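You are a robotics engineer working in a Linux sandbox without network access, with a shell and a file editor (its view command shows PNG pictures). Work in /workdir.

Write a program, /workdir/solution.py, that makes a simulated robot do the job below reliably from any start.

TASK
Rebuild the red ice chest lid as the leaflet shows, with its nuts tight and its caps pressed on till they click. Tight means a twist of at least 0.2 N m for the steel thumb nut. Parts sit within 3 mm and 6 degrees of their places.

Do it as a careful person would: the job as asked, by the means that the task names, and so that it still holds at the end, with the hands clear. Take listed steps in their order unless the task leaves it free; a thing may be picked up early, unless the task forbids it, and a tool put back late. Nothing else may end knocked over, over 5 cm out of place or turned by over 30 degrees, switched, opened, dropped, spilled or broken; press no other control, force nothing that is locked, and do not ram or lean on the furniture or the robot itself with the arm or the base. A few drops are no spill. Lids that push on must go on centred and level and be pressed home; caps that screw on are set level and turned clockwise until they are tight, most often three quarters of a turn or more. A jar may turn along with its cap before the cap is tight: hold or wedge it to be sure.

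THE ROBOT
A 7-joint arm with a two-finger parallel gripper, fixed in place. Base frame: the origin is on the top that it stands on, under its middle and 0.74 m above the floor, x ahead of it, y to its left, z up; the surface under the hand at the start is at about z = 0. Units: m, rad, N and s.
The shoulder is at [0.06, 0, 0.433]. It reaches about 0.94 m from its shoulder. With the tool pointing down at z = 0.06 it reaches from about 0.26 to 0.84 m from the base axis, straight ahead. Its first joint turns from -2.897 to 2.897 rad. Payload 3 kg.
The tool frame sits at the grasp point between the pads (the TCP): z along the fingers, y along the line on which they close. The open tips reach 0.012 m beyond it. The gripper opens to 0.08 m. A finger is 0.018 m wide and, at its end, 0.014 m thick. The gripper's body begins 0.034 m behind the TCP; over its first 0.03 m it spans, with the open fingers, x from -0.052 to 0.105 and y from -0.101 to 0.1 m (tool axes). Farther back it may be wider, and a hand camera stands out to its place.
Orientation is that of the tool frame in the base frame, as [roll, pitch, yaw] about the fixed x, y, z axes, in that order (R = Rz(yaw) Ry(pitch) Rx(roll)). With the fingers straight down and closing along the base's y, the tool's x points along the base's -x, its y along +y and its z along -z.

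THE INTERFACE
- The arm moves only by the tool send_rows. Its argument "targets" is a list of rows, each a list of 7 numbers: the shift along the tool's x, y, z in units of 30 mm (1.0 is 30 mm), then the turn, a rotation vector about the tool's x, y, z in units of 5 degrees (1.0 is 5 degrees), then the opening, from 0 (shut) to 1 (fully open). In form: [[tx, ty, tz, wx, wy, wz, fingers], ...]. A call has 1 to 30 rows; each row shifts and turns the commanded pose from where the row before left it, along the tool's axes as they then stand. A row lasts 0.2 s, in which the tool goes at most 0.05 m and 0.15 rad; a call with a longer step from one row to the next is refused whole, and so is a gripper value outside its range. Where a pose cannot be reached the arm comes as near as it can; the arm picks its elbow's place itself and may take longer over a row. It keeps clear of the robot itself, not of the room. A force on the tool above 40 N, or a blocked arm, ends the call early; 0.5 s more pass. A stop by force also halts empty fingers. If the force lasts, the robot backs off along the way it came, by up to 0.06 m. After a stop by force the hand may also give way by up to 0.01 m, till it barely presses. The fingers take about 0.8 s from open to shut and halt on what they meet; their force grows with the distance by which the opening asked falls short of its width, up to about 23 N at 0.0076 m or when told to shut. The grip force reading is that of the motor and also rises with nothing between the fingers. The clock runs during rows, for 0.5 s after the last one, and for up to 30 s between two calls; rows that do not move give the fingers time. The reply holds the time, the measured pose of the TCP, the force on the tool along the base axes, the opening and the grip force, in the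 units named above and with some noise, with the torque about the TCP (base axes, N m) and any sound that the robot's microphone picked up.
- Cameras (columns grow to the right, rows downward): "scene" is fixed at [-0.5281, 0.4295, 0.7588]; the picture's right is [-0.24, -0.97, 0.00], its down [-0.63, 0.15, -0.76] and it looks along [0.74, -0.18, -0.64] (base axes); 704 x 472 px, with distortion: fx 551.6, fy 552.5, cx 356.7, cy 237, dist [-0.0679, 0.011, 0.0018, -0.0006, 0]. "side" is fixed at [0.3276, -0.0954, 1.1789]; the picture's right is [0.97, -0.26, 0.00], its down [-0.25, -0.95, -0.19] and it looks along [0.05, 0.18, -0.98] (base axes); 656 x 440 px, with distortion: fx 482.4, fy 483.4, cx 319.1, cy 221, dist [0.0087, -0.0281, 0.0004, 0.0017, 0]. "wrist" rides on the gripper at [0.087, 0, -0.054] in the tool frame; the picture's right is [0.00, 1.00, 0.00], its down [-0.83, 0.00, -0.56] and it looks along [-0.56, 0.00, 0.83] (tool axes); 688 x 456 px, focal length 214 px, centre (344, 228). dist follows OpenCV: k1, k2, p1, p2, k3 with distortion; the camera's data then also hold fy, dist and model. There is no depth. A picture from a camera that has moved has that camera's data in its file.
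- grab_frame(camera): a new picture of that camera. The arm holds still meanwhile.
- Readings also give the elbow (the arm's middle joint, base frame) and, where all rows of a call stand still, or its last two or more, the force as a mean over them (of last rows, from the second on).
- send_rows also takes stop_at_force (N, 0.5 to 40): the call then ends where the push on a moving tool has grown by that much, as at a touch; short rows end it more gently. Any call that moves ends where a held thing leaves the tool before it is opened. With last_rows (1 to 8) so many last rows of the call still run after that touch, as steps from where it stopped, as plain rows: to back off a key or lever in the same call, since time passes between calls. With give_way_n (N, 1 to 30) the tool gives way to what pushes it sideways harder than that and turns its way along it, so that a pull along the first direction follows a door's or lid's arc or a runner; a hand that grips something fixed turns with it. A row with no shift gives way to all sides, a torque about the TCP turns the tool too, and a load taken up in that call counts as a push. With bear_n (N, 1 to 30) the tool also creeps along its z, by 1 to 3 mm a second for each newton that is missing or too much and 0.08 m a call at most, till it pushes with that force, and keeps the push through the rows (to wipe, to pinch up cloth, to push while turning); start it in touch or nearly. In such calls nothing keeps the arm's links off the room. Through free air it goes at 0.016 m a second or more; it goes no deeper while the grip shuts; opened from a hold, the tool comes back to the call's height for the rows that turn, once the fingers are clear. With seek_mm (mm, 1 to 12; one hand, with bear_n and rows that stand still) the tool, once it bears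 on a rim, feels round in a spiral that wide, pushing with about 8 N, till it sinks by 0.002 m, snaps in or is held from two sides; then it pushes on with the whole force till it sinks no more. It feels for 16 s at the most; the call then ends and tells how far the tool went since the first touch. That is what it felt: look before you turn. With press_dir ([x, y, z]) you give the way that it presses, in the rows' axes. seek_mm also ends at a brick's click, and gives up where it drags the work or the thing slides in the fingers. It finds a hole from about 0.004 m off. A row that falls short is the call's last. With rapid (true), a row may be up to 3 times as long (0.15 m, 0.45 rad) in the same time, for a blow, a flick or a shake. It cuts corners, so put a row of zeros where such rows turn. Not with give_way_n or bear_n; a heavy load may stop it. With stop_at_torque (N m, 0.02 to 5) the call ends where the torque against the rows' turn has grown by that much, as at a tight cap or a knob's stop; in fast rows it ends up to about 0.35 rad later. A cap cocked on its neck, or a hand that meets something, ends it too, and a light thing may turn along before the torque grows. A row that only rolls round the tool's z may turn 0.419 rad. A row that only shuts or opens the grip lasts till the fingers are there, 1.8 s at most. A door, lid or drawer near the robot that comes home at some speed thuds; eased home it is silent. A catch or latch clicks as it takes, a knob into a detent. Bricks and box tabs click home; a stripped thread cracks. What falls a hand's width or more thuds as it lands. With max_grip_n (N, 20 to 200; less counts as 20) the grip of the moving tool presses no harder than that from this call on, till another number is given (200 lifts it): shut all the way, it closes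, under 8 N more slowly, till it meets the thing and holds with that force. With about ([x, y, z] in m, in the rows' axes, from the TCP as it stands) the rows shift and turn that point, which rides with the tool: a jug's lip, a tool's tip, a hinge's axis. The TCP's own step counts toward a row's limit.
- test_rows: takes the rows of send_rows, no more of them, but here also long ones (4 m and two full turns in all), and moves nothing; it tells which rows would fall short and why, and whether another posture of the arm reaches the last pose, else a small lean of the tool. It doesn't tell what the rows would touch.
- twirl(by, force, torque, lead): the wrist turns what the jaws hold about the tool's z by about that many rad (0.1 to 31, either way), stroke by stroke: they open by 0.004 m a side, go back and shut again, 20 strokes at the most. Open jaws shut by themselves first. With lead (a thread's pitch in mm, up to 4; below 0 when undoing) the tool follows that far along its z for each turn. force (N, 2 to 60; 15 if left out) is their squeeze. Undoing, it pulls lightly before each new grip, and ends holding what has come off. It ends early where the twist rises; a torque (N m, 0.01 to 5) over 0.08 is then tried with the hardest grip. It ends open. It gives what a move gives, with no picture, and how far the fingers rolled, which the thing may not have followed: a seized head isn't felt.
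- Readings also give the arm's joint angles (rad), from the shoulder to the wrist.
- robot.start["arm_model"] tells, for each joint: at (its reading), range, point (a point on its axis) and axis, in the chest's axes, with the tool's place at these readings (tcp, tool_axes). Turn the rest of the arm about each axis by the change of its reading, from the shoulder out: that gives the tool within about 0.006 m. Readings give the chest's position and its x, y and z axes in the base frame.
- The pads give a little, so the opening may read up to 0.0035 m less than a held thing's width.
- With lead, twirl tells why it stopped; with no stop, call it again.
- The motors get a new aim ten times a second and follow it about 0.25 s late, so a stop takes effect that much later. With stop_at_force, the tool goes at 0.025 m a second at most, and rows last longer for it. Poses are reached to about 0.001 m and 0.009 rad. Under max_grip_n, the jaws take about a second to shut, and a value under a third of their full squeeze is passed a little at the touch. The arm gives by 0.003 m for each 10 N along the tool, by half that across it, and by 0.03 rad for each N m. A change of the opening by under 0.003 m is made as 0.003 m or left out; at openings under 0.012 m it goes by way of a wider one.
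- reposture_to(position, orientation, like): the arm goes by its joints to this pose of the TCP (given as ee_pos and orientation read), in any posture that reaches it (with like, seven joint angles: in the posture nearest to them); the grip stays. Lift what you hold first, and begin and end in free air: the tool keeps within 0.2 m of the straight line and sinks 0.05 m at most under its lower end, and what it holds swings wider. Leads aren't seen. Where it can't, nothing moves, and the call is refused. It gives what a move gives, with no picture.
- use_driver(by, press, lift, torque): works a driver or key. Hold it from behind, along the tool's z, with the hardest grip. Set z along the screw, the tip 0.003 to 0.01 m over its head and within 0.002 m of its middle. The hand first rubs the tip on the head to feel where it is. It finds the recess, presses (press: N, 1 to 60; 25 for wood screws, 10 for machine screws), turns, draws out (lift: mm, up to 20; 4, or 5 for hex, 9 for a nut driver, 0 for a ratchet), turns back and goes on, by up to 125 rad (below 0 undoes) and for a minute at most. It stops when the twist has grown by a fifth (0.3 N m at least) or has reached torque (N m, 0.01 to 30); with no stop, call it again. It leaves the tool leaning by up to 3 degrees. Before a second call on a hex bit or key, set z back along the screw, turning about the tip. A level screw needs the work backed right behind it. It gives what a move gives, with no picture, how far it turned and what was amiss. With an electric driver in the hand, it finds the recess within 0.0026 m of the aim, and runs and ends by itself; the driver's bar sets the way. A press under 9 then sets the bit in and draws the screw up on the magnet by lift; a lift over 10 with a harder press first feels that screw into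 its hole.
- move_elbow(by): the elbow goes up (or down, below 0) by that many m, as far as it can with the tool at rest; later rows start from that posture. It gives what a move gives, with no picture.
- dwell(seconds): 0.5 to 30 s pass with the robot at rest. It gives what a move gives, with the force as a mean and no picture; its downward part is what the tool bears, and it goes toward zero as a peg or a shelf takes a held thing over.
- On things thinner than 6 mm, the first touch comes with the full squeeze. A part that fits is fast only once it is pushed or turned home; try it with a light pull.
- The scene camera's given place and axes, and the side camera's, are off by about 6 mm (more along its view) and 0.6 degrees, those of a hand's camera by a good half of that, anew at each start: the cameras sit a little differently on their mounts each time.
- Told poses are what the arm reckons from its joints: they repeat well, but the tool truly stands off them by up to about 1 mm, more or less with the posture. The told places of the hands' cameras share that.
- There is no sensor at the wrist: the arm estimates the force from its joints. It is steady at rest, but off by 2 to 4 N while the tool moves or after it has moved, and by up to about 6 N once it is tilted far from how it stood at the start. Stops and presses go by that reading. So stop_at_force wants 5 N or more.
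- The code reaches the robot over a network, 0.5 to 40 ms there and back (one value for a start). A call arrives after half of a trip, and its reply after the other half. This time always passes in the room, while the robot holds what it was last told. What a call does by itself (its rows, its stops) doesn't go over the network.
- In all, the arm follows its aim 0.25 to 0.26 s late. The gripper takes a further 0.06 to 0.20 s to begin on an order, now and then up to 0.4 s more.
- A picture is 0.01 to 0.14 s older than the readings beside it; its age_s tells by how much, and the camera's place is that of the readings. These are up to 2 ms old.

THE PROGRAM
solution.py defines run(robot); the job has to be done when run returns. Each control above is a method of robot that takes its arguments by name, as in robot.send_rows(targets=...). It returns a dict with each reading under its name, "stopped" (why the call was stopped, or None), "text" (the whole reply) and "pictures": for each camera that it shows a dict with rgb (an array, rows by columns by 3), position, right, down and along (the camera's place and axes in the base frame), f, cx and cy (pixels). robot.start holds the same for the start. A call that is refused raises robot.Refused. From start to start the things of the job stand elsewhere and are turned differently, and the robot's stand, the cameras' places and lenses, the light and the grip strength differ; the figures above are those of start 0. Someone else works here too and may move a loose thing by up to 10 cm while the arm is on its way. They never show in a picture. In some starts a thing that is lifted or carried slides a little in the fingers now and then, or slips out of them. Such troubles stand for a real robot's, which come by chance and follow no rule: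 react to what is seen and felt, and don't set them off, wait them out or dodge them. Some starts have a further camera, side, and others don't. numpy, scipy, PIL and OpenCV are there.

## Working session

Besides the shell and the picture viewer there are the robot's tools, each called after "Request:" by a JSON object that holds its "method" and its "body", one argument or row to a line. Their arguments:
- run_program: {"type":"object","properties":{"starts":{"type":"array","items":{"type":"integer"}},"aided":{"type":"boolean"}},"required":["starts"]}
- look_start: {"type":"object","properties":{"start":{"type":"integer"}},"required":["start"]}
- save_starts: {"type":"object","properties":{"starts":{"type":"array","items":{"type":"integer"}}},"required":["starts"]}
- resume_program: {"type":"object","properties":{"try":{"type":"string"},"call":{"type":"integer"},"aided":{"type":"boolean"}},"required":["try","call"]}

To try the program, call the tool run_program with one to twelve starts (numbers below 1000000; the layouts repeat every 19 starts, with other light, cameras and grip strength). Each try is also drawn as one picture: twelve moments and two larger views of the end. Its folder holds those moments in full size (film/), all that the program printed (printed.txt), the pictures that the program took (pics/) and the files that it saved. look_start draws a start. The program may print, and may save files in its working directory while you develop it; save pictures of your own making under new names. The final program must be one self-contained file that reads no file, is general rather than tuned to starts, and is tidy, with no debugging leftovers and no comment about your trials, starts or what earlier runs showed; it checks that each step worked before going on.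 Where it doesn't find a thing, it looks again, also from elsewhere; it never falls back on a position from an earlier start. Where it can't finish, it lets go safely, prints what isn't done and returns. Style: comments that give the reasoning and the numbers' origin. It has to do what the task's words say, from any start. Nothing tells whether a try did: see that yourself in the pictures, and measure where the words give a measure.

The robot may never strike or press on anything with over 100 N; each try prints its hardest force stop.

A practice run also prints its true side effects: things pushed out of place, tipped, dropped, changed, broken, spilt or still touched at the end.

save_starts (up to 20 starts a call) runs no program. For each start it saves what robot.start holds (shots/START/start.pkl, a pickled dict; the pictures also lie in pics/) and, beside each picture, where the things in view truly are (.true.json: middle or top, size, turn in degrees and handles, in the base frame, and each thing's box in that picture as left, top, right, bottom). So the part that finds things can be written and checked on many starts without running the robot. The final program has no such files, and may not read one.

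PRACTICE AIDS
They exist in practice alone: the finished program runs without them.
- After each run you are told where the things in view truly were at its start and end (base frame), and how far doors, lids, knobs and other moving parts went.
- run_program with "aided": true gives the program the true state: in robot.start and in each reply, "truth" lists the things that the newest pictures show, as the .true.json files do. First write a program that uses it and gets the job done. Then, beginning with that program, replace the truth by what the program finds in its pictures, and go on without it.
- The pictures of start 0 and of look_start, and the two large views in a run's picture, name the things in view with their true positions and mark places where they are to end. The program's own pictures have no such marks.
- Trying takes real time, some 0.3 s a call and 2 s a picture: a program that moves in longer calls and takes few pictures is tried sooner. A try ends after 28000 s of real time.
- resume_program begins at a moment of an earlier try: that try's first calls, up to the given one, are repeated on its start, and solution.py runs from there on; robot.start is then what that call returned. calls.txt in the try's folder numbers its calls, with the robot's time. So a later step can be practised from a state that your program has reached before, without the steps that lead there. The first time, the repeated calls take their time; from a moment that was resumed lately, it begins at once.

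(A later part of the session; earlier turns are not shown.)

```bash
cd /workdir; cat dev/src/30_shapes.py
```

```text
# ---------------------------------------------------------------------------
# The things of the job. Sizes are measured in the hand camera's pictures.
# ---------------------------------------------------------------------------

def oblong(left, right, near, far):
    return np.array([(left, near), (right, near), (right, far), (left, far)], float)


def centred(width, length, x=0.0):
    return oblong(x - width / 2, x + width / 2, -length / 2, length / 2)


def circle(radius, x=0.0, y=0.0, sides=24):
    """A polygon whose sides touch the circle."""
    angles = np.arange(sides) * 2 * np.pi / sides
    return np.c_[np.cos(angles), np.sin(angles)] * radius / np.cos(np.pi / sides) + (x, y)


def along_outline(outline, z, spacing, corner=0.0):
    """Rows of (point, tangent, outward normal) along a counter-clockwise outline, and their sides."""
    rows, sides = [], []
    for side, (a, b) in enumerate(zip(outline, np.roll(outline, -1, 0))):
        length, (tx, ty) = np.linalg.norm(b - a) - 2 * corner, unit(b - a)
        count = max(1, round(length / spacing))
        for place in corner + (np.arange(count) + 0.5) / count * length:
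            rows.append([(a[0] + tx * place, a[1] + ty * place, z), (tx, ty, 0), (ty, -tx, 0)])
            sides.append(side)
    return np.array(rows), np.array(sides)


class Solid:
    """A convex outline drawn out from z = low to z = high in a frame."""

    def __init__(self, outline, low, high, frame=np.eye(4), spacing=2 * MM):
        count, up = len(outline), np.array([0, 0, 1.0])
        way = unit(np.roll(outline, -1, 0) - outline)
        normals = np.vstack([np.c_[way[:, 1], -way[:, 0], np.zeros(count)], -up, up])
        offsets = np.r_[(normals[:count, :2] * outline).sum(1), -low, high]
        rows, faces, creases = [], [], []
        for z, lid in ((low, count), (high, count + 1)):
            rim, sides = along_outline(outline, z, spacing)
            rows += list(rim)
            faces += [(side, lid) for side in sides]
            creases += [True] * len(rim)
        # Upright edges count only where they bound the picture: a drum has no others.
        steps = max(1, round((high - low) / spacing))
        for side, z in product(range(count), low + (np.arange(steps) + 0.5) / steps * (high - low)):
            before = (side - 1) % count
            rows.append([(*outline[side], z), up, unit(normals[side] + normals[before])])
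            faces.append((before, side))
            creases.append(False)
        self.rows, self.faces, self.creases = np.array(rows) @ frame[:3, :3].T, np.array(faces), np.array(creases)
        self.rows[:, 0] += frame[:3, 3]
        self.normals = normals @ frame[:3, :3].T
        self.offsets = offsets + self.normals @ frame[:3, 3]
        self.corners = carry(frame, [(*corner, z) for corner in outline for z in (low, high)])

    def edges(self, eye):
        facing = (self.normals @ eye > self.offsets)[self.faces].sum(1)
        return self.rows[(facing == 1) | ((facing == 2) & self.creases)]

    def covers(self, eye, points):
        """Whether each point lies in this solid, or behind it as seen from the eye."""
        inside = self.offsets + 0.1 * MM - points @ self.normals.T
        rate = (eye - points) @ self.normals.T
        reach = inside / np.where(np.abs(rate) < 1e-12, 1e-12, rate)
        return np.where(rate < 0, reach, 0).max(1).clip(0) < np.where(rate >= 0, reach, 1).min(1)


class Cushion(Solid):
    """A block whose edges are rounded off. Only its outline in a picture is sharp."""

    def __init__(self, width, length, height, rounding=3.6 * MM):
        super().__init__(centred(width, length), 0, height, spacing=3 * MM)
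        self.rounding = rounding
        inner = np.array([width, length, height]) / 2 - rounding
        off_corners = (np.abs((self.rows[:, 0] - (0, 0, height / 2)) * self.rows[:, 1]) < inner).all(1)
        self.rows, self.faces = self.rows[off_corners], self.faces[off_corners]
        self.rows[:, 2] = self.normals[self.faces].sum(1)
        self.rows[:, 0] -= rounding * self.rows[:, 2]

    def edges(self, eye):
        inner_faces = self.normals @ eye > self.offsets - self.rounding
        rows = self.rows[inner_faces[self.faces].sum(1) == 1]
        outward = unit(np.cross(rows[:, 1], rows[:, 0] - eye))
        rows[:, 2] = outward * np.sign((outward * rows[:, 2]).sum(1, keepdims=True))
        rows[:, 0] += self.rounding * rows[:, 2]
        return rows


class Shape:
    """Solids, and marks such as holes on their upper faces. The origin is on the underside."""

    def __init__(self, solids, marks=()):
        self.solids = solids
        self.marks = np.concatenate([np.empty((0, 3, 3)), *marks])
        self.corners = np.vstack([np.empty((0, 3))] + [solid.corners for solid in solids])
        self.radius, self.height = np.linalg.norm(self.corners[:, :2], axis=1).max(), self.corners[:, 2].max()

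    def edges(self, eye):
        """Rows of (point, tangent, outward normal) for all that shows from the eye."""
        rows = [self.marks]
        for solid in self.solids:
            shown = solid.edges(eye)
            for other in self.solids:
                if other is not solid:
                    shown = shown[~other.covers(eye, shown[:, 0])]
            rows.append(shown)
        return np.concatenate(rows)

    def box(self, pose, pad=0.0):
        return Box(self.corners.min(0), self.corners.max(0), pose, pad)


def holes(z, *circles):
    return [along_outline(circle(*(np.array(hole) * MM), sides=12), z * MM, 1)[0] for hole in circles]


def block(left, right, near, far, low, high, spacing=2):
    return Solid(oblong(left, right, near, far) * MM, low * MM, high * MM, spacing=spacing * MM)


def drum(radius, low, high, frame=np.eye(4)):
    return Solid(circle(radius * MM), low * MM, high * MM, frame)


# The shell's frame: on the table under its middle, x along it and y toward its hinge side.
DECK = 26 * MM
POCKET_FLOOR = 8 * MM
STUD_TOP = 43 * MM
POCKETS = [(-88.5 * MM, 92 * MM), (-29.5 * MM, 66 * MM), (29.5 * MM, 66 * MM), (88.5 * MM, 92 * MM)]  # x, length
POCKET_WIDTH = 43 * MM
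STUDS = np.array([(-85, 77), (85, 77), (0, -77)]) * MM
POSTS = lattice((-129, 129), (-32, 32)) * MM
RIM = along_outline(centred(292 * MM, 192 * MM), DECK, 6 * MM, corner=15 * MM)[0]
POCKET_RIMS = [along_outline(centred(POCKET_WIDTH, length, x), DECK, 6 * MM, corner=4 * MM)[0] * [[1], [1], [-1]]
               for x, length in POCKETS]
SHELL_SIZE = np.array([148 * MM, 98 * MM, DECK])

KNUCKLE = shift(0, 25 * MM, 6 * MM) @ turn(y=np.pi / 2)
MOUNTING_HOLES = holes(8, (3.85, 0, 0), (2.9, -18, 0), (2.9, 18, 0))
SHAPES = {
    "long foam": Shape([Cushion(41.4 * MM, 90.4 * MM, 30.5 * MM)]),
    "short foam": Shape([Cushion(41.4 * MM, 64.4 * MM, 30.5 * MM)]),
    "hinge": Shape([block(-25, 25, -13, 20, 0, 8), drum(6, -25, -11.5, KNUCKLE), drum(6, 11.5, 25, KNUCKLE)],
                   MOUNTING_HOLES),
    "latch": Shape([block(-26, 26, -24, 13, 0, 8), block(-12.5, 12.5, -29, -24, 0, 10),
                    block(-12.5, 12.5, -35, -24, 10, 15)], MOUNTING_HOLES),
    "nut": Shape([drum(12, 7, 18), drum(9, 0, 7)], holes(18, (3.5, 0, 0))),
    "liner": Shape([block(-141, 141, -47, 47, 0, 4, 6), block(-115.5, 115.5, -52.7, 52.7, 0, 14.6, 6),
                    block(-35, 35, -8.7, 8.7, 14.6, 31, 4)], holes(4, *[(3.8, *post / MM) for post in POSTS])),
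    "leaflet": Shape([block(-210, 210, 0, 193, 0, 2, 50)]),   # its foot
    "cap": Shape([drum(8.75, 0, 17)]),
}
NEEDED = {"long foam": 2, "short foam": 2, "hinge": 2, "latch": 1, "nut": 3, "liner": 1, "cap": 4}
# Kinds that may be taken for each other from afar, the large ones first.
RIVALS = (("liner",), ("long foam", "short foam"), ("hinge", "latch"), ("nut", "cap"))
# The turn after which a part looks the same.
PERIOD = {"long foam": np.pi, "short foam": np.pi, "hinge": 2 * np.pi, "latch": 2 * np.pi, "liner": np.pi,
          "nut": 0, "cap": 0}
# The heights at which a part shows its footprint. Steel sides mirror the wood: only tops count.
LEVELS = {"long foam": (0.003, 0.029), "short foam": (0.003, 0.029), "hinge": (0.002, 0.008), "latch": (0.008,),
          "liner": (0.001, 0.014), "leaflet": (0.002,), "nut": (0.018,), "cap": (0.004, 0.017)}
```

```bash
cd /workdir; cat dev/src/40_vision.py dev/src/45_finding.py
```

```text
# ---------------------------------------------------------------------------
# Seeing: pictures, and the fit of a shape's edges to them.
# ---------------------------------------------------------------------------

class Camera:
    """A lens at a pose whose axes are the picture's right, its down and the line of sight."""

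    def __init__(self, picture):
        self.pose = shift(*picture["position"])
        axes = np.stack([picture["right"], picture["down"], picture["along"]], 1)
        self.pose[:3, :3] = Rotation.from_matrix(axes).as_matrix()
        self.focal = np.array([picture["f"], picture.get("fy", picture["f"])], float)
        self.centre = np.array([picture["cx"], picture["cy"]], float)
        self.dist = np.array(picture.get("dist", np.zeros(5)), float)
        self.size = np.array(picture["rgb"].shape[1::-1])

    @property
    def eye(self):
        return self.pose[:3, 3]

    def project(self, points, pose=None):
        """Pixels of points; those behind the lens or far off its axis land outside the picture."""
        pose = self.pose if pose is None else pose
        local = (points - pose[:3, 3]) @ pose[:3, :3]
        flat = local[..., :2] / np.maximum(local[..., 2:], 1e-4)
        if self.dist.any():
            (k1, k2, p1, p2, k3), x, y = self.dist, flat[..., 0], flat[..., 1]
            r2 = np.minimum(x * x + y * y, 4.0)
            radial = 1 + r2 * (k1 + r2 * (k2 + r2 * k3))
            flat = np.stack([x * radial + 2 * p1 * x * y + p2 * (r2 + 2 * x * x),
                             y * radial + 2 * p2 * x * y + p1 * (r2 + 2 * y * y)], -1)
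        return np.clip(flat * self.focal + self.centre, -3000, 3000)

    def meets(self, pixels, z):
        """Where the pixels' rays meet the level z; far away if they point upward."""
        flat = cv2.undistortPoints(((pixels - self.centre) / self.focal).reshape(-1, 1, 2), np.eye(3), self.dist)
        rays = np.c_[flat[:, 0], np.ones(len(flat))].reshape(*pixels.shape[:-1], 3) @ self.pose[:3, :3].T
        return self.eye + rays * (z - self.eye[2]) / np.minimum(rays[..., 2:], -1e-3)


def sample(image, pixels, outside=0):
    """An image's values at pixels given as rows x columns x 2."""
    return cv2.remap(image, pixels.astype(np.float32), None, cv2.INTER_LINEAR, borderValue=[outside] * 3)


def paint(mask, pixels, value):
    """Fill the convex hull of the pixels, to a sixteenth of a pixel."""
    cv2.fillConvexPoly(mask, cv2.convexHull(np.rint(pixels * 16).astype(np.int32)), value, shift=4)


def past_hand(camera, opening, held=()):
    """The mask of pixels that look past the hand; `camera` stands in the tool frame.

    The outlines are those of the fingers and of the body's lower edge, 2 mm larger all round.
    """
    mask = np.ones(camera.size[::-1], np.uint8)
    for side in (-1, 1):
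        pad = lattice((-11, 11), (-2, 16), (14, -8))
        root = np.vstack([pad[pad[:, 2] < 0], lattice((-14, 14), (0, 30), (-36,))])
        for corners in (pad, root):
            paint(mask, camera.project((corners * MM + (0, opening / 2, 0)) * (1, side, 1)), 0)
    for corners in held:
        paint(mask, camera.project(corners), 0)
    mask[int(camera.project(np.array([22 * MM, 0, -32 * MM]))[1]):] = 0
    return mask


class View(Camera):
    """A picture with its camera. `clear` marks the pixels that may be used.

    `doubt` is how far off it may show a place: 6 mm and 0.6 degrees at a metre, if uncalibrated.
    """

    def __init__(self, picture, mount=np.eye(4), clear=None, doubt=0.017):
        super().__init__(picture)
        self.told, self.doubt = self.pose, doubt
        self.pose = self.told @ mount
        self.rgb = picture["rgb"].astype(np.float32)
        self.clear = np.ones(self.rgb.shape[:2], np.uint8) if clear is None else clear

    def shows(self, points, boxes=(), border=3):
        """Whether each point is in the picture, neither behind the hand nor behind a box."""
        clear = cv2.erode(self.clear, np.ones((2 * border + 1,) * 2, np.uint8), borderValue=0)
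        shown = sample(clear, self.project(points)[None])[0] > 0
        for box in boxes:
            shown &= ~box.hides(self.eye, points)
        return shown

    def table_mask(self, screens):
        """The usable pixels whose rays reach the table's level without meeting a box."""
        columns, rows = np.meshgrid(*[np.arange(2, size, 4) for size in self.size])
        ground = self.meets(np.stack([columns, rows], -1), 0)
        hidden = np.any([box.hides(self.eye, ground) for box in screens], 0).astype(np.uint8)
        return self.clear * (cv2.resize(hidden * 255, tuple(self.size.tolist())) < 40)

    @cached_property
    def tones(self):
        return np.log(cv2.GaussianBlur(self.rgb, (0, 0), 0.7) + 3)

    @property
    def redness(self):
        """About 0.7 on the wooden table, lit or shaded, and 0.1 on the parts."""
        return self.tones[..., 0] - self.tones[..., 1]

    @property
    def blueness(self):
        return self.tones[..., 2] - self.tones[..., 0]


class EdgeFit:
    """Moves a pose until the edges of a shape lie on edges in the pictures.

    `edges(view, pose)` gives rows of (point, tangent, outward normal) in the thing's own frame.
    `spread` tells for each of the six ways to move (about `pivot`) how far off the pose may be.
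    With `bright`, the thing is known to be brighter than what lies outward of its edges.
    """

    STEP = 0.25  # pixels between the samples across an edge

    def __init__(self, views, edges, pose, spread, bright=False, pivot=None):
        self.views, self.edges, self.bright = views, edges, bright
        self.free = np.flatnonzero(spread)
        self.spread = np.array(spread, float)[self.free]
        self.pivot = pose if pivot is None else pivot
        self.rest = inverse(self.pivot) @ pose
        self.change = np.zeros(len(self.free))   # in units of the spread
        self.support, self.count, self.matches = 0.0, 0, []
        self.doubt = self.spread.copy()
        self.search()
        for _ in range(3):
            self.refine()
        self.pose = self.moved(self.change)

    def moved(self, change):
        six = np.zeros(6)
        six[self.free] = change * self.spread
        return self.pivot @ nudge(six) @ self.rest

    def linearise(self, view):
        """Edge points, their pixels and normals there, and how the free moves shift them."""
        pose = self.moved(self.change)
        rows = self.edges(view, pose)
        points = rows[:, 0]
        pixels = view.project(carry(pose, points))
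        along, outward = (view.project(carry(pose, points + rows[:, k] * 0.2 * MM)) - pixels for k in (1, 2))
        normals = unit(along[:, ::-1] * (1, -1))
        normals *= np.where((normals * outward).sum(1) < 0, -1, 1)[:, None]
        shifts = [((view.project(carry(self.moved(self.change + 0.01 * way), points)) - pixels) * normals).sum(1)
                  for way in np.eye(len(self.free))]
        return points, pixels, normals, np.stack(shifts, 1) / 0.01

    def strengths(self, view, pixels, normals, reach):
        """How clear an edge is (0 to 1) at each offset, up to `reach` pixels, along each normal."""
        offsets = np.arange(-reach - 2, reach + 2.01, self.STEP)
        line = pixels[:, None] + offsets[:, None] * normals[:, None]
        along = (normals[:, ::-1] * (1, -1))[:, None]
        profile = sum(sample(view.rgb, line + k * along) for k in (-1.5, -0.5, 0.5, 1.5)) / 4
        slope = gaussian_filter1d(profile, 0.6 / self.STEP, axis=1, order=1) / self.STEP
        slope = np.maximum(-slope[..., 1], 0) * 1.7 if self.bright else np.linalg.norm(slope, axis=-1)
        cut = int(2 / self.STEP)
        # Grain and wood texture give 2 to 4 grey levels a pixel, a part's outline 10 and more.
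        return (slope / (slope + 10))[:, cut:-cut]

    def search(self):
        """Try a grid over the three freest moves, so that the fit starts on the right edges."""
        found = [(view, *self.linearise(view)[1:]) for view in self.views]
        found = [item for item in found if len(item[1])]
        if not found:
            return
        effect = np.percentile(np.abs(np.vstack([item[3] for item in found])), 90, axis=0)
        counts = np.where(effect >= np.sort(effect)[-3:][0], np.clip(np.ceil(effect), 1, 10), 0).astype(int)
        grid = lattice(*[np.arange(-count, count + 1) / max(count, 1) for count in counts])
        blur = max(0.5, (effect / np.maximum(counts, 1))[counts > 0].max() / 2)
        score = np.zeros(len(grid))
        for view, pixels, normals, shifts in found:
            reach = int(min(effect.sum() + 3, 60))
            strength = gaussian_filter1d(self.strengths(view, pixels, normals, reach), blur / self.STEP, axis=1)
            index = np.rint((grid @ shifts.T + reach) / self.STEP).astype(int).clip(0, strength.shape[1] - 1)
            score += strength[np.arange(len(pixels)), index].sum(1)
        self.change = grid[np.argmax(score * (1 - 0.02 * (grid ** 2).sum(1)))]

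    def refine(self, reach=2):
        """Match each point with the clearest edge near it and solve for the least robust error."""
        self.matches, parts = [], []
        for view in self.views:
            points, pixels, normals, shifts = self.linearise(view)
            if not len(points):
                continue
            strength = self.strengths(view, pixels, normals, reach)
            peak, rows = strength[:, 1:-1].argmax(1) + 1, np.arange(len(points))
            before, best, after = (strength[rows, peak + k] for k in (-1, 0, 1))
            weight = np.where((best >= before) & (best >= after) & (best > 0.2), best, 0)
            between = np.clip(0.5 * (before - after) / np.minimum(before - 2 * best + after, -1e-9), -1, 1)
            offsets = (peak + between) * self.STEP - reach
            parts.append((shifts, offsets, weight))
            good = weight > 0
            self.matches.append((view, points[good], (pixels + offsets[:, None] * normals)[good], normals[good]))
        if not parts:
            self.support, self.count = 0.0, 0
            return
        shifts, offsets, weight = (np.concatenate(column) for column in zip(*parts))
        step = np.zeros(len(self.free))
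        for _ in range(6):
            trust = weight / (1 + ((offsets - shifts @ step) / 0.6) ** 2)
            normal = shifts.T @ (shifts * trust[:, None]) + np.eye(len(step))
            step = np.linalg.solve(normal, shifts.T @ (trust * offsets) - self.change)
        self.change = self.change + step
        self.doubt = np.sqrt(np.diag(np.linalg.inv(normal))) * self.spread
        self.count = int(((weight > 0) & (np.abs(offsets - shifts @ step) < 0.8)).sum())
        self.support = self.count / len(offsets)


def calibrate(matches, mount, shell):
    """The hand camera's true place on its mount, and the shell's pose, from matched edges.

    Views from several sides part the two; the deck's known height fixes the scale.
    """
    def errors(x):
        moved, pose = nudge(x[:6] * MM), shell @ level(*x[6:] * MM)
        misses = [((view.project(carry(pose, points), view.told @ moved) - pixels) * normals).sum(1)
                  for view, points, pixels, normals in matches]
        return np.concatenate(misses + [x[:3] / 8, x[3:6] / 12])  # twice the mount's stated errors

    first = np.r_[mount[:3, 3], Rotation.from_matrix(mount[:3, :3]).as_rotvec(), 0, 0, 0] / MM
    x = least_squares(errors, first, loss="soft_l1", f_scale=0.3, diff_step=None, max_nfev=25).x
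    return nudge(x[:6] * MM), shell @ level(*x[6:] * MM)


def contrast(image):
    """Local contrast, clipped so that no one bright thing outweighs a pattern."""
    return np.clip(image - cv2.GaussianBlur(image, (0, 0), 5), -0.15, 0.15)


def shell_guesses(views, cell=4 * MM):
    """Likely poses of the shell, the best first: its pale deck and darker pockets seen from above."""
    xs = np.arange(-0.9, 0.9, cell)
    ground = np.stack([*np.meshgrid(xs, xs), np.full((len(xs),) * 2, DECK)], -1)
    maps = []
    for view in views:
        pixels = view.project(ground)
        seen = cv2.erode(sample(view.clear, pixels), np.ones((9, 9), np.uint8))
        maps.append(contrast(np.log(sample(view.rgb, pixels)[..., 1] + 4)) * seen)
    u, v = np.meshgrid(*[np.arange(-0.2, 0.2 + cell / 2, cell)] * 2)
    found = []
    for yaw in np.arange(0, 180, 3) * DEG:
        x, y = np.abs(u * np.cos(yaw) + v * np.sin(yaw)), np.abs(v * np.cos(yaw) - u * np.sin(yaw))
        pattern = ((x < SHELL_SIZE[0]) & (y < SHELL_SIZE[1])).astype(np.float32)
        for middle, length in POCKETS:
            pattern[(np.abs(x - middle) < POCKET_WIDTH / 2) & (y < length / 2)] = 0.6
        pattern = contrast(pattern)
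        score = sum(np.maximum(cv2.filter2D(image, -1, pattern), 0) for image in maps) / (pattern ** 2).sum()
        for _ in range(3):
            _, best, _, (column, row) = cv2.minMaxLoc(score)
            found.append((best, level(xs[column], xs[row], yaw)))
            cv2.circle(score, (column, row), 12, 0, -1)
    guesses = []
    for _, pose in sorted(found, key=lambda item: -item[0]):
        if all(apart(pose, other) > 0.05 for other in guesses):
            guesses.append(pose)
    return guesses


@dataclass(eq=False)
class Part:
    kind: str
    pose: np.ndarray
    merit: float = 0.0   # how well it matched its pattern, 0 to 1

    def box(self, pad=0.0):
        return SHAPES[self.kind].box(self.pose, pad)


class Plan:
    """A stretch of table seen from above, merged from several views.

    Each view is thrown onto the levels of a part's top and bottom. What is not wood on both, in
    most views, is a footprint; gloss and knots in the wood move from view to view and drop out.
    """

    CELL = 2 * MM

    def __init__(self, views, frame, low, high, deck_colour, screens):
        """`screens` are boxes that may stand between the cameras and the table."""
        self.views, self.frame, self.low, self.deck_colour = views, frame, np.array(low), deck_colour
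        x, y = np.meshgrid(*[np.arange(a, b, self.CELL) for a, b in zip(low, high)])
        self.ground = carry(frame, np.stack([x, y, 0 * x], -1))
        self.free = np.ones(x.shape, np.uint8)
        self.masks, self.weights = [view.table_mask(screens) for view in views], []
        for view in views:   # near and steep views count most
            distance = np.linalg.norm(self.ground - view.eye, axis=-1)
            self.weights.append((view.eye[2] / distance ** 2) ** 2 * (distance < 0.55))

    def exclude(self, box):
        paint(self.free, (carry(inverse(self.frame), box.corners())[:, :2] - self.low) / self.CELL, 0)

    def merge(self, images, levels):
        """The weighted mean over the views of the least value on the levels; 0.25 where unseen."""
        total, weight = 0.25e-3, 1e-3
        for view, image, mask, share in zip(self.views, images, self.masks, self.weights):
            pixels = [view.project(self.ground + (0, 0, z)) for z in levels]
            share = share * np.min([sample(mask, place) for place in pixels], 0)
            total = total + share * np.min([sample(image, place) for place in pixels], 0)
            weight = weight + share
        return (total / weight).astype(np.float32)

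    def footprints(self, kind):
        red, green, blue = self.deck_colour
        if "foam" in kind:   # log(blue / red) lies 0.6 above the deck's on foam, and below it on wood
            likeness = [(view.blueness - np.log(blue / red) - 0.1) / 0.2 for view in self.views]
        else:                # log(red / green) lies 0.3 (gloss) to 0.6 above the deck's on wood
            likeness = [(np.log(red / green) + 0.28 - view.redness) / 0.16 for view in self.views]
        return self.merge([np.clip(image, 0, 1).astype(np.float32) for image in likeness], LEVELS[kind])

    def pattern(self, kind, yaw):
        """A footprint (sum 1) with a 6 mm ring round it (sum -1)."""
        shape = SHAPES[kind]
        half = int(shape.radius / self.CELL) + 6
        fine = np.zeros((4 * (2 * half + 1),) * 2, np.uint8)
        for solid in shape.solids:
            paint(fine, 4 * (carry(turn(z=yaw), solid.corners)[:, :2] / self.CELL + half) + 1.5, 1)
        ring = cv2.dilate(fine, cv2.getStructuringElement(cv2.MORPH_ELLIPSE, (25, 25))) - fine
        inside, ring = (cv2.resize(image.astype(np.float32), None, fx=0.25, fy=0.25, interpolation=cv2.INTER_AREA)
                        for image in (fine, ring))
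        return inside / inside.sum() - ring / ring.sum()

    def match(self, kind, yaws):
        """For each cell the best score of the kind's pattern, and its turn."""
        image = self.footprints(kind) * self.free
        scores = np.array([cv2.filter2D(image, -1, self.pattern(kind, yaw), borderType=cv2.BORDER_REPLICATE)
                           for yaw in yaws])
        return scores.max(0), yaws[scores.argmax(0)]

    def best(self, kind, scores, yaws):
        cell = np.unravel_index((scores * self.free).argmax(), scores.shape)
        x, y = self.low + np.array(cell[::-1]) * self.CELL
        return Part(kind, self.frame @ level(x, y, yaws[cell]), scores[cell] * self.free[cell])

    def parts(self):
        """All that looks like a part. Large ones go first, as a small pattern also fits their corners."""
        found = []
        for rivals in RIVALS:
            step = (3 if rivals == ("liner",) else 7.5) * DEG
            matches = {kind: self.match(kind, np.arange(0, PERIOD[kind] + 0.01, step)) for kind in rivals}
            while True:
                part = max((self.best(kind, *matches[kind]) for kind in rivals), key=lambda part: part.merit)
                if part.merit < 0.42:   # real parts score 0.55 to 0.9
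                    break
                found.append(part)
                self.exclude(part.box(3 * MM))
        return found
```

```bash
cd /workdir; cat dev/src/50_bench.py
```

```text
# ---------------------------------------------------------------------------
# What stands where, and the looks that find it out.
# ---------------------------------------------------------------------------

LEAFLET_LEAN = turn(x=60 * DEG)
LEAFLET_SIZE = (0.21, 0.306)   # half its width, and its length up the slope


class Bench:
    """The state of the workplace. Its frame is the nest's, with y pointing away from the robot."""

    CELL = 5 * MM
    LINE = np.arange(-0.9, 0.9, CELL)   # the cells' places along either axis

    def __init__(self):
        self.frame = None
        self.nest = None       # the shell's pose between its cleats
        self.shell = None
        self.leaflet = None    # the middle of its lower edge
        self.wood = None       # the cells that have been seen as bare table
        self.bounds = None     # how far the table has been seen to reach: right, near, far
        self.loose = []        # parts on the table
        self.mounted = []      # parts on the shell, with poses in the shell's frame
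        self.phantoms = []     # what looked like a part from afar, but not from close by

    def discard(self, part):
        self.loose.remove(part)
        self.phantoms.append(part)

    def settle(self, shell, views, paleness):
        """Begin the bench anew from the shell's pose."""
        self.nest = self.shell = self.frame = shell
        if carry(inverse(shell), [(*AXIS, 0)])[0, 1] > 0:
            self.frame = shell @ turn(z=np.pi)
        self.wood = None
        self.see_table(views, paleness)

    def wood_in(self, view, paleness):
        """The cells that a view shows as wood, which is much redder than the pale things."""
        x, y = np.meshgrid(self.LINE, self.LINE)
        pixels = view.project(carry(self.frame, np.stack([x, y, 0 * x], -1)))
        wood = sample(view.redness * view.clear, pixels) > paleness + 0.28
        return binary_erosion(wood, iterations=1 + int(view.doubt / self.CELL))

    def see_table(self, views, paleness):
        """Extend the table's known bounds by the rows and columns that hold 10 cm of wood."""
        self.wood = np.any([self.wood_in(view, paleness) for view in views]
                           + [self.wood] * (self.wood is not None), 0)
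        self.bounds = []
        for axis, side in ((0, 1), (1, -1), (1, 1)):
            lacking = (self.wood.sum(axis) * self.CELL < 0.1) & (side * self.LINE > 0.3)
            self.bounds.append(side * np.abs(self.LINE[lacking]).min(initial=0.9))

    def is_bare(self, point, radius):
        """Whether the table has been seen all round a point."""
        column, row = (carry(inverse(self.frame), [point])[0, :2] - self.LINE[0]) / self.CELL
        side = 2 * int(radius / self.CELL) + 1
        return cv2.getRectSubPix(self.wood.astype(np.float32), (side, side), (column, row)).mean() > 0.6

    def furniture(self):
        """What the arm keeps off besides the job: walls, leaflets and the neighbouring job.

        Walls stand where the table ends, behind and to the right. Until the leaflet
        has been seen it may be 8 cm along and 3 cm across from its place behind the nest. The
        neighbouring job fills the table from 0.4 m left of the nest's middle on.
        """
        right, _, far = self.bounds
        behind, (half, length) = self.frame @ shift(y=0.236), LEAFLET_SIZE
        stand, along, across = (behind, 0.08, 0.03) if self.leaflet is None else (self.leaflet, 0, 0)
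        return [Box((-half - along, 0, -0.2), (half + along, length, across), stand @ LEAFLET_LEAN, 8 * MM),
                Box((-0.8, 0, -0.2), (-0.29, length, 0.015), behind @ LEAFLET_LEAN),
                Box((-1.2, -0.15, 0), (-0.4, 0.3, 0.045), self.frame),
                Box((-1.2, -0.15, 0), (-0.46, 0.3, 0.2), self.frame),
                Box((-2, far, 0), (2, 2, 2), self.frame, 5 * MM),
                Box((right, -2, 0), (2, 2, 2), self.frame, 5 * MM)]

    def cleats(self):
        """The four strips of the nest, 12 mm high."""
        ends = [((-45, 99, 0), (45, 114, 12)), ((149, -38, 0), (164, 38, 12))]
        return [Box(np.array(low) * MM, np.array(high) * MM, self.nest @ turn(z=yaw))
                for (low, high), yaw in product(ends, (0, np.pi))]

    def shell_boxes(self):
        boxes = [Box(SHELL_SIZE * (-1, -1, 0), SHELL_SIZE, self.shell)]
        boxes += [Box((*xy, DECK), (*xy, STUD_TOP - 3 * MM), self.shell, 3 * MM) for xy in (*STUDS, *POSTS)]
        return boxes + self.mounted_boxes()

    def mounted_boxes(self):
        return [Box(solid.corners.min(0), solid.corners.max(0), self.shell @ part.pose)
                for part in self.mounted for solid in SHAPES[part.kind].solids]

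    def obstacles(self, but=None):
        if self.shell is None:
            return []
        loose = [part.box(2 * MM) for part in self.loose if part is not but]
        return self.furniture() + self.cleats() + self.shell_boxes() + loose

    def shell_edges(self, view, pose):
        """The deck's rim and the rims of its empty pockets, as far as they show."""
        rows = np.concatenate([RIM] + POCKET_RIMS)
        cover = [Box(-box.half, box.half, box.frame, 2 * MM) for box in self.mounted_boxes()]
        return rows[view.shows(carry(pose, rows[:, 0]), STAND + cover)]

    def find_leaflet(self, views, deck_colour):
        """Place the leaflet by its footprint, then more closely by the edges of its white sheet."""
        plan = Plan(views, self.frame, (-0.34, 0.16), (0.32, 0.46), deck_colour, STAND)
        found = plan.best("leaflet", *plan.match("leaflet", np.arange(-6, 7) * DEG))
        half, length = LEAFLET_SIZE
        rows = along_outline(oblong(-half, half, 0, length), 0, 0.012)[0] @ LEAFLET_LEAN[:3, :3].T
        rows = rows[rows[:, 0, 2] < 0.12]
        near = [view for view in views if apart(view.pose, found.pose) < 0.5]
        fit = EdgeFit(near, lambda view, pose: rows[view.shows(carry(pose, rows[:, 0]), STAND)],
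                      found.pose, (0.04, 0.005, 0, 0, 0, 1.5 * DEG), bright=True)
        if fit.count > 30 and apart(fit.pose, self.frame @ shift(y=0.236)) < 0.1:
            self.leaflet = fit.pose
        found.pose, found.merit = fit.pose, fit.support
        return found

    def parts_in(self, views, deck_colour, low=None, high=None):
        """The parts that the views show on the table, or on a stretch of it."""
        right, near, far = self.bounds
        low = np.maximum((-0.39, near), (-1, -1) if low is None else low)
        high = np.minimum((right, far), (1, 1) if high is None else high)
        screens = STAND + self.furniture() + self.shell_boxes()[:1] + self.mounted_boxes()
        plan = Plan(views, self.frame, low, high, deck_colour, screens)
        for box in self.cleats() + self.shell_boxes()[:1] + self.mounted_boxes():
            plan.exclude(box)
        parts = plan.parts()
        for part, phantom in product(parts, self.phantoms):
            if apart(part.pose, phantom.pose) < 8 * MM:
                part.merit /= 2
        return parts


class Eyes:
    """Aims the hand camera and keeps the bench up to date."""

    def __init__(self, arm, bench):
        self.arm, self.bench = arm, bench
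        self.lens = Camera(arm.robot.start["pictures"]["wrist"])   # in the tool frame
        self.lens.pose = inverse(arm.pose) @ self.lens.pose
        self.mount = np.eye(4)
        self.deck_colour = np.array([125.0, 110.0, 90.0])   # beige; measured once the shell is found

    @property
    def paleness(self):
        return np.log(self.deck_colour[0] / self.deck_colour[1])

    def snap(self, held=()):
        picture = self.arm.robot.grab_frame(camera="wrist")["pictures"]["wrist"]
        return View(picture, self.mount, past_hand(self.lens, self.arm.opening, held), doubt=0.0)

    def aims(self, target, distances, tilts=(0, 20, -20, 40), rows=(130, 210)):
        """Tool poses that show the target in the picture's middle column, from all sides."""
        poses = []
        for distance, tilt, row, yaw in product(distances, tilts, rows, np.arange(0, 360, 30)):
            ray = self.lens.pose[:3, :3] @ unit(np.array([0, (row - self.lens.centre[1]) / self.lens.focal[1], 1]))
            poses.append(shift(*target) @ turn(z=yaw * DEG) @ DOWN @ turn(y=tilt * DEG)
                         @ shift(*-(self.lens.eye + distance * ray)))
        return np.array(poses)

    def sharpness(self, poses, points):
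        """For each tool pose and each point on a level face, the pixels to a millimetre; 0 if unseen."""
        clear = cv2.erode(past_hand(self.lens, self.arm.opening), np.ones((25, 25), np.uint8), borderValue=0)
        local = carry(np.linalg.inv(poses), points)
        seen = sample(clear, self.lens.project(local)) > 0
        eyes = carry(poses, [self.lens.eye])[:, 0]
        for box in STAND + (self.bench.furniture() if self.bench.shell is not None else []):
            seen &= ~box.hides(eyes[:, None], points)
        distance = np.linalg.norm(points - eyes[:, None], axis=-1)
        steep = np.maximum(eyes[:, None, 2] - points[:, 2], 0) / distance
        return seen * self.lens.focal[0] * MM / distance * np.sqrt(steep)

    def look(self, poses, worth):
        """Take a picture from the worthiest of the poses that the arm can take with 12 mm to spare."""
        boxes = [Box(-box.half, box.half, box.frame, box.pad + 0.012) for box in self.bench.obstacles()]
        usable = (worth > 0) & (self.arm.hand_gap(poses, self.arm.opening, boxes, self.arm.load) > 6 * MM)
        order = [i for i in np.argsort(-worth) if usable[i]]
        for first in range(0, min(len(order), 320), 16):
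            batch = order[first:first + 16]
            postures, costs = self.arm.postures(poses[batch][:, None], self.arm.opening, boxes, self.arm.load)
            gain = worth[batch] / worth[order[0]] - 0.15 * costs
            for k in [k for k in np.argsort(-gain) if np.isfinite(costs[k])][:3]:
                try:
                    self.arm.travel(poses[batch[k]], postures[k])
                except Trouble:
                    continue
                return self.snap()
        return None

    def look_anew(self, target, points, distance, before):
        """A picture of the points round a target, from another side than the views `before`."""
        poses = self.aims(target, (distance, distance + 0.04))
        worth = np.minimum(self.sharpness(poses, points), 1.2).mean(1)
        for view in before:
            turned = wrap(np.array([heading(pose) for pose in poses]) - heading(self.tool_of(view)))
            worth *= np.clip(np.abs(turned), 0.1, 1.3)
        return self.look(poses, worth)

    def tool_of(self, view):
        return view.told @ inverse(self.lens.pose)

    # -- the shell --

    def find_shell(self):
        """Guess from the first pictures; where that misleads, add some from high above and guess again."""
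        pictures = self.arm.robot.start["pictures"]
        views = [View(picture, clear=past_hand(self.lens, WIDE) if camera == "wrist" else None)
                 for camera, picture in pictures.items()]
        inward = np.append(AXIS + unit(self.arm.pose[:2, 3] - AXIS) * 0.33, 0.38)
        for again in range(3):
            for guess in shell_guesses(views)[:1 + again]:
                if self.study_shell(guess, views):
                    return
            for yaw in np.arange(again * 45, 360, 90) * DEG:
                poses = np.array([shift(*inward) @ turn(z=yaw + more) @ DOWN for more in (0, 0.3, -0.3)])
                views += filter(None, [self.look(poses, np.ones(3))])
        raise Trouble("the lid shell was not found")

    def study_shell(self, guess, views):
        """Look at the shell from five sides, which also calibrates the camera's mount."""
        bench, matches, close, taken = self.bench, [], [], []
        bench.settle(guess, views, self.paleness)
        rims = np.concatenate([RIM[::4]] + [rim[::4] for rim in POCKET_RIMS])[:, 0]
        for distance in (0.26, 0.17, 0.15, 0.17, 0.15):
            view = self.look_anew((*bench.shell[:2, 3], DECK), carry(bench.shell, rims), distance, taken)
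            if view is None:
                continue
            taken.append(view)
            # Before the first calibration the camera's distance is uncertain too: try three.
            starts = [(0, (8 * MM, 8 * MM, 4 * MM, 0.005, 0.005, 2 * DEG))] if matches else [
                (z, (0.025, 0.025, 4 * MM, 0.005, 0.005, 5 * DEG)) for z in (-7 * MM, 0, 7 * MM)]
            fit = max((EdgeFit([view], bench.shell_edges, shift(z=z) @ bench.shell, spread, bright=True)
                       for z, spread in starts), key=lambda fit: fit.support)
            note("study", round(fit.support, 2), fit.count)
            if fit.support < 0.7 or fit.count < 60:
                views.append(view)
                if not matches:
                    return False
                continue
            matches += fit.matches
            close.append(view)
            self.mount, bench.shell = calibrate(matches, self.mount, bench.shell)
            for view in close:
                view.pose = view.told @ self.mount
            bench.settle(bench.shell, views + close, self.paleness)
        if len(close) < 3:
            return False
        bench.nest = bench.shell = self.hinge_side_out(close)
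        self.views = close
        ribs = carry(bench.shell, lattice((-0.059, 0, 0.059), np.linspace(-0.06, 0.06, 7), (DECK,)))
        self.deck_colour = np.median([colour for view in close for colour in
                                      sample(view.rgb, view.project(ribs)[None])[0][view.shows(ribs, STAND)]], axis=0)
        return True

    def hinge_side_out(self, views):
        """Turn the shell's frame half round if its studs and pins stand where plain deck should be."""
        patch = lattice(np.arange(-5, 6) * MM, np.arange(-5, 6) * MM, (DECK,))
        marks = [(x + pin, y, 0) for (x, y), pin in product(STUDS, (-18 * MM, 0, 18 * MM))]
        roughness = []
        for pose in (self.bench.shell, self.bench.shell @ turn(z=np.pi)):
            patches = [(view, carry(pose, patch + mark)) for view, mark in product(views, marks)]
            greens = [sample(view.rgb, view.project(points)[None])[0, :, 1] for view, points in patches
                      if view.shows(points, STAND).all()]
            roughness.append(np.median([green.std() / green.mean() for green in greens] or [0]))
        return self.bench.shell @ turn(z=np.pi * (roughness[1] > roughness[0]))

    # -- the table --

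    def table_points(self, cell):
        """Points of the table, between the neighbouring job and the walls, that the arm might reach."""
        right, near, far = self.bench.bounds
        points = carry(self.bench.frame, lattice(np.arange(-0.36, right - 0.02, cell),
                                                 np.arange(near + 0.02, far - 0.02, cell), (0.01,)))
        taken = np.any([box.distance(points) < 0 for box in STAND + self.bench.furniture() + self.bench.shell_boxes()], 0)
        return points[~taken & (np.linalg.norm(points[:, :2] - AXIS, axis=1) < 0.95)]

    def cover(self, views, enough=0.5):
        """Add pictures until they show all of the table with `enough` pixels to a millimetre."""
        points = self.table_points(0.04)
        poses = np.concatenate([self.aims(target, (0.3,), (0, -20, 30), (170,))[k % 2::2]
                                for k, target in enumerate(self.table_points(0.12))])
        poses = poses[self.arm.hand_gap(poses, self.arm.opening, self.bench.obstacles()) > 0.02]
        covers, wanted = self.sharpness(poses, points) > enough, np.ones(len(points), bool)
        while len(views) < 24:
            for view in views:
                wanted &= self.sharpness(self.tool_of(view)[None], points)[0] < 0.95 * enough
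            worth = (covers & wanted).sum(1).astype(float)
            view = self.look(poses, worth * (worth >= 2))
            if view is None:
                break
            views.append(view)
            self.bench.see_table([view], self.paleness)

    def survey(self, views):
        """List all loose parts. Once the leaflet is placed, more of the table is known to be open."""
        self.cover(views)
        if self.bench.leaflet is None:
            self.bench.find_leaflet(views, self.deck_colour)
            self.cover(views)
        self.bench.loose = self.bench.parts_in(views, self.deck_colour)
        note("survey", len(views), [(p.kind, p.pose[:2, 3].round(3).tolist(), round(float(p.merit), 2)) for p in self.bench.loose])

    def search(self, place, radius=0.13):
        """List anew the parts round a place; by default as far as someone may have moved one."""
        bench, views = self.bench, []
        points = self.table_points(0.02)
        points = points[np.linalg.norm(points[:, :2] - place[:2], axis=1) < radius]
        for distance in (0.22, 0.22, 0.18):
            views += filter(None, [self.look_anew((*place[:2], 0), points, distance, views)])
        middle = carry(inverse(bench.frame), [place])[0, :2]
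        found = bench.parts_in(views, self.deck_colour, middle - radius - 0.16, middle + radius + 0.16)

        def near(part):
            return np.linalg.norm(part.pose[:2, 3] - place[:2]) < radius

        bench.loose = [part for part in bench.loose if not near(part)] + [part for part in found if near(part)]
        note("search", place, len(views), [(p.kind, p.pose[:2, 3].round(3).tolist(), round(float(p.merit), 2)) for p in found if near(p)])
```

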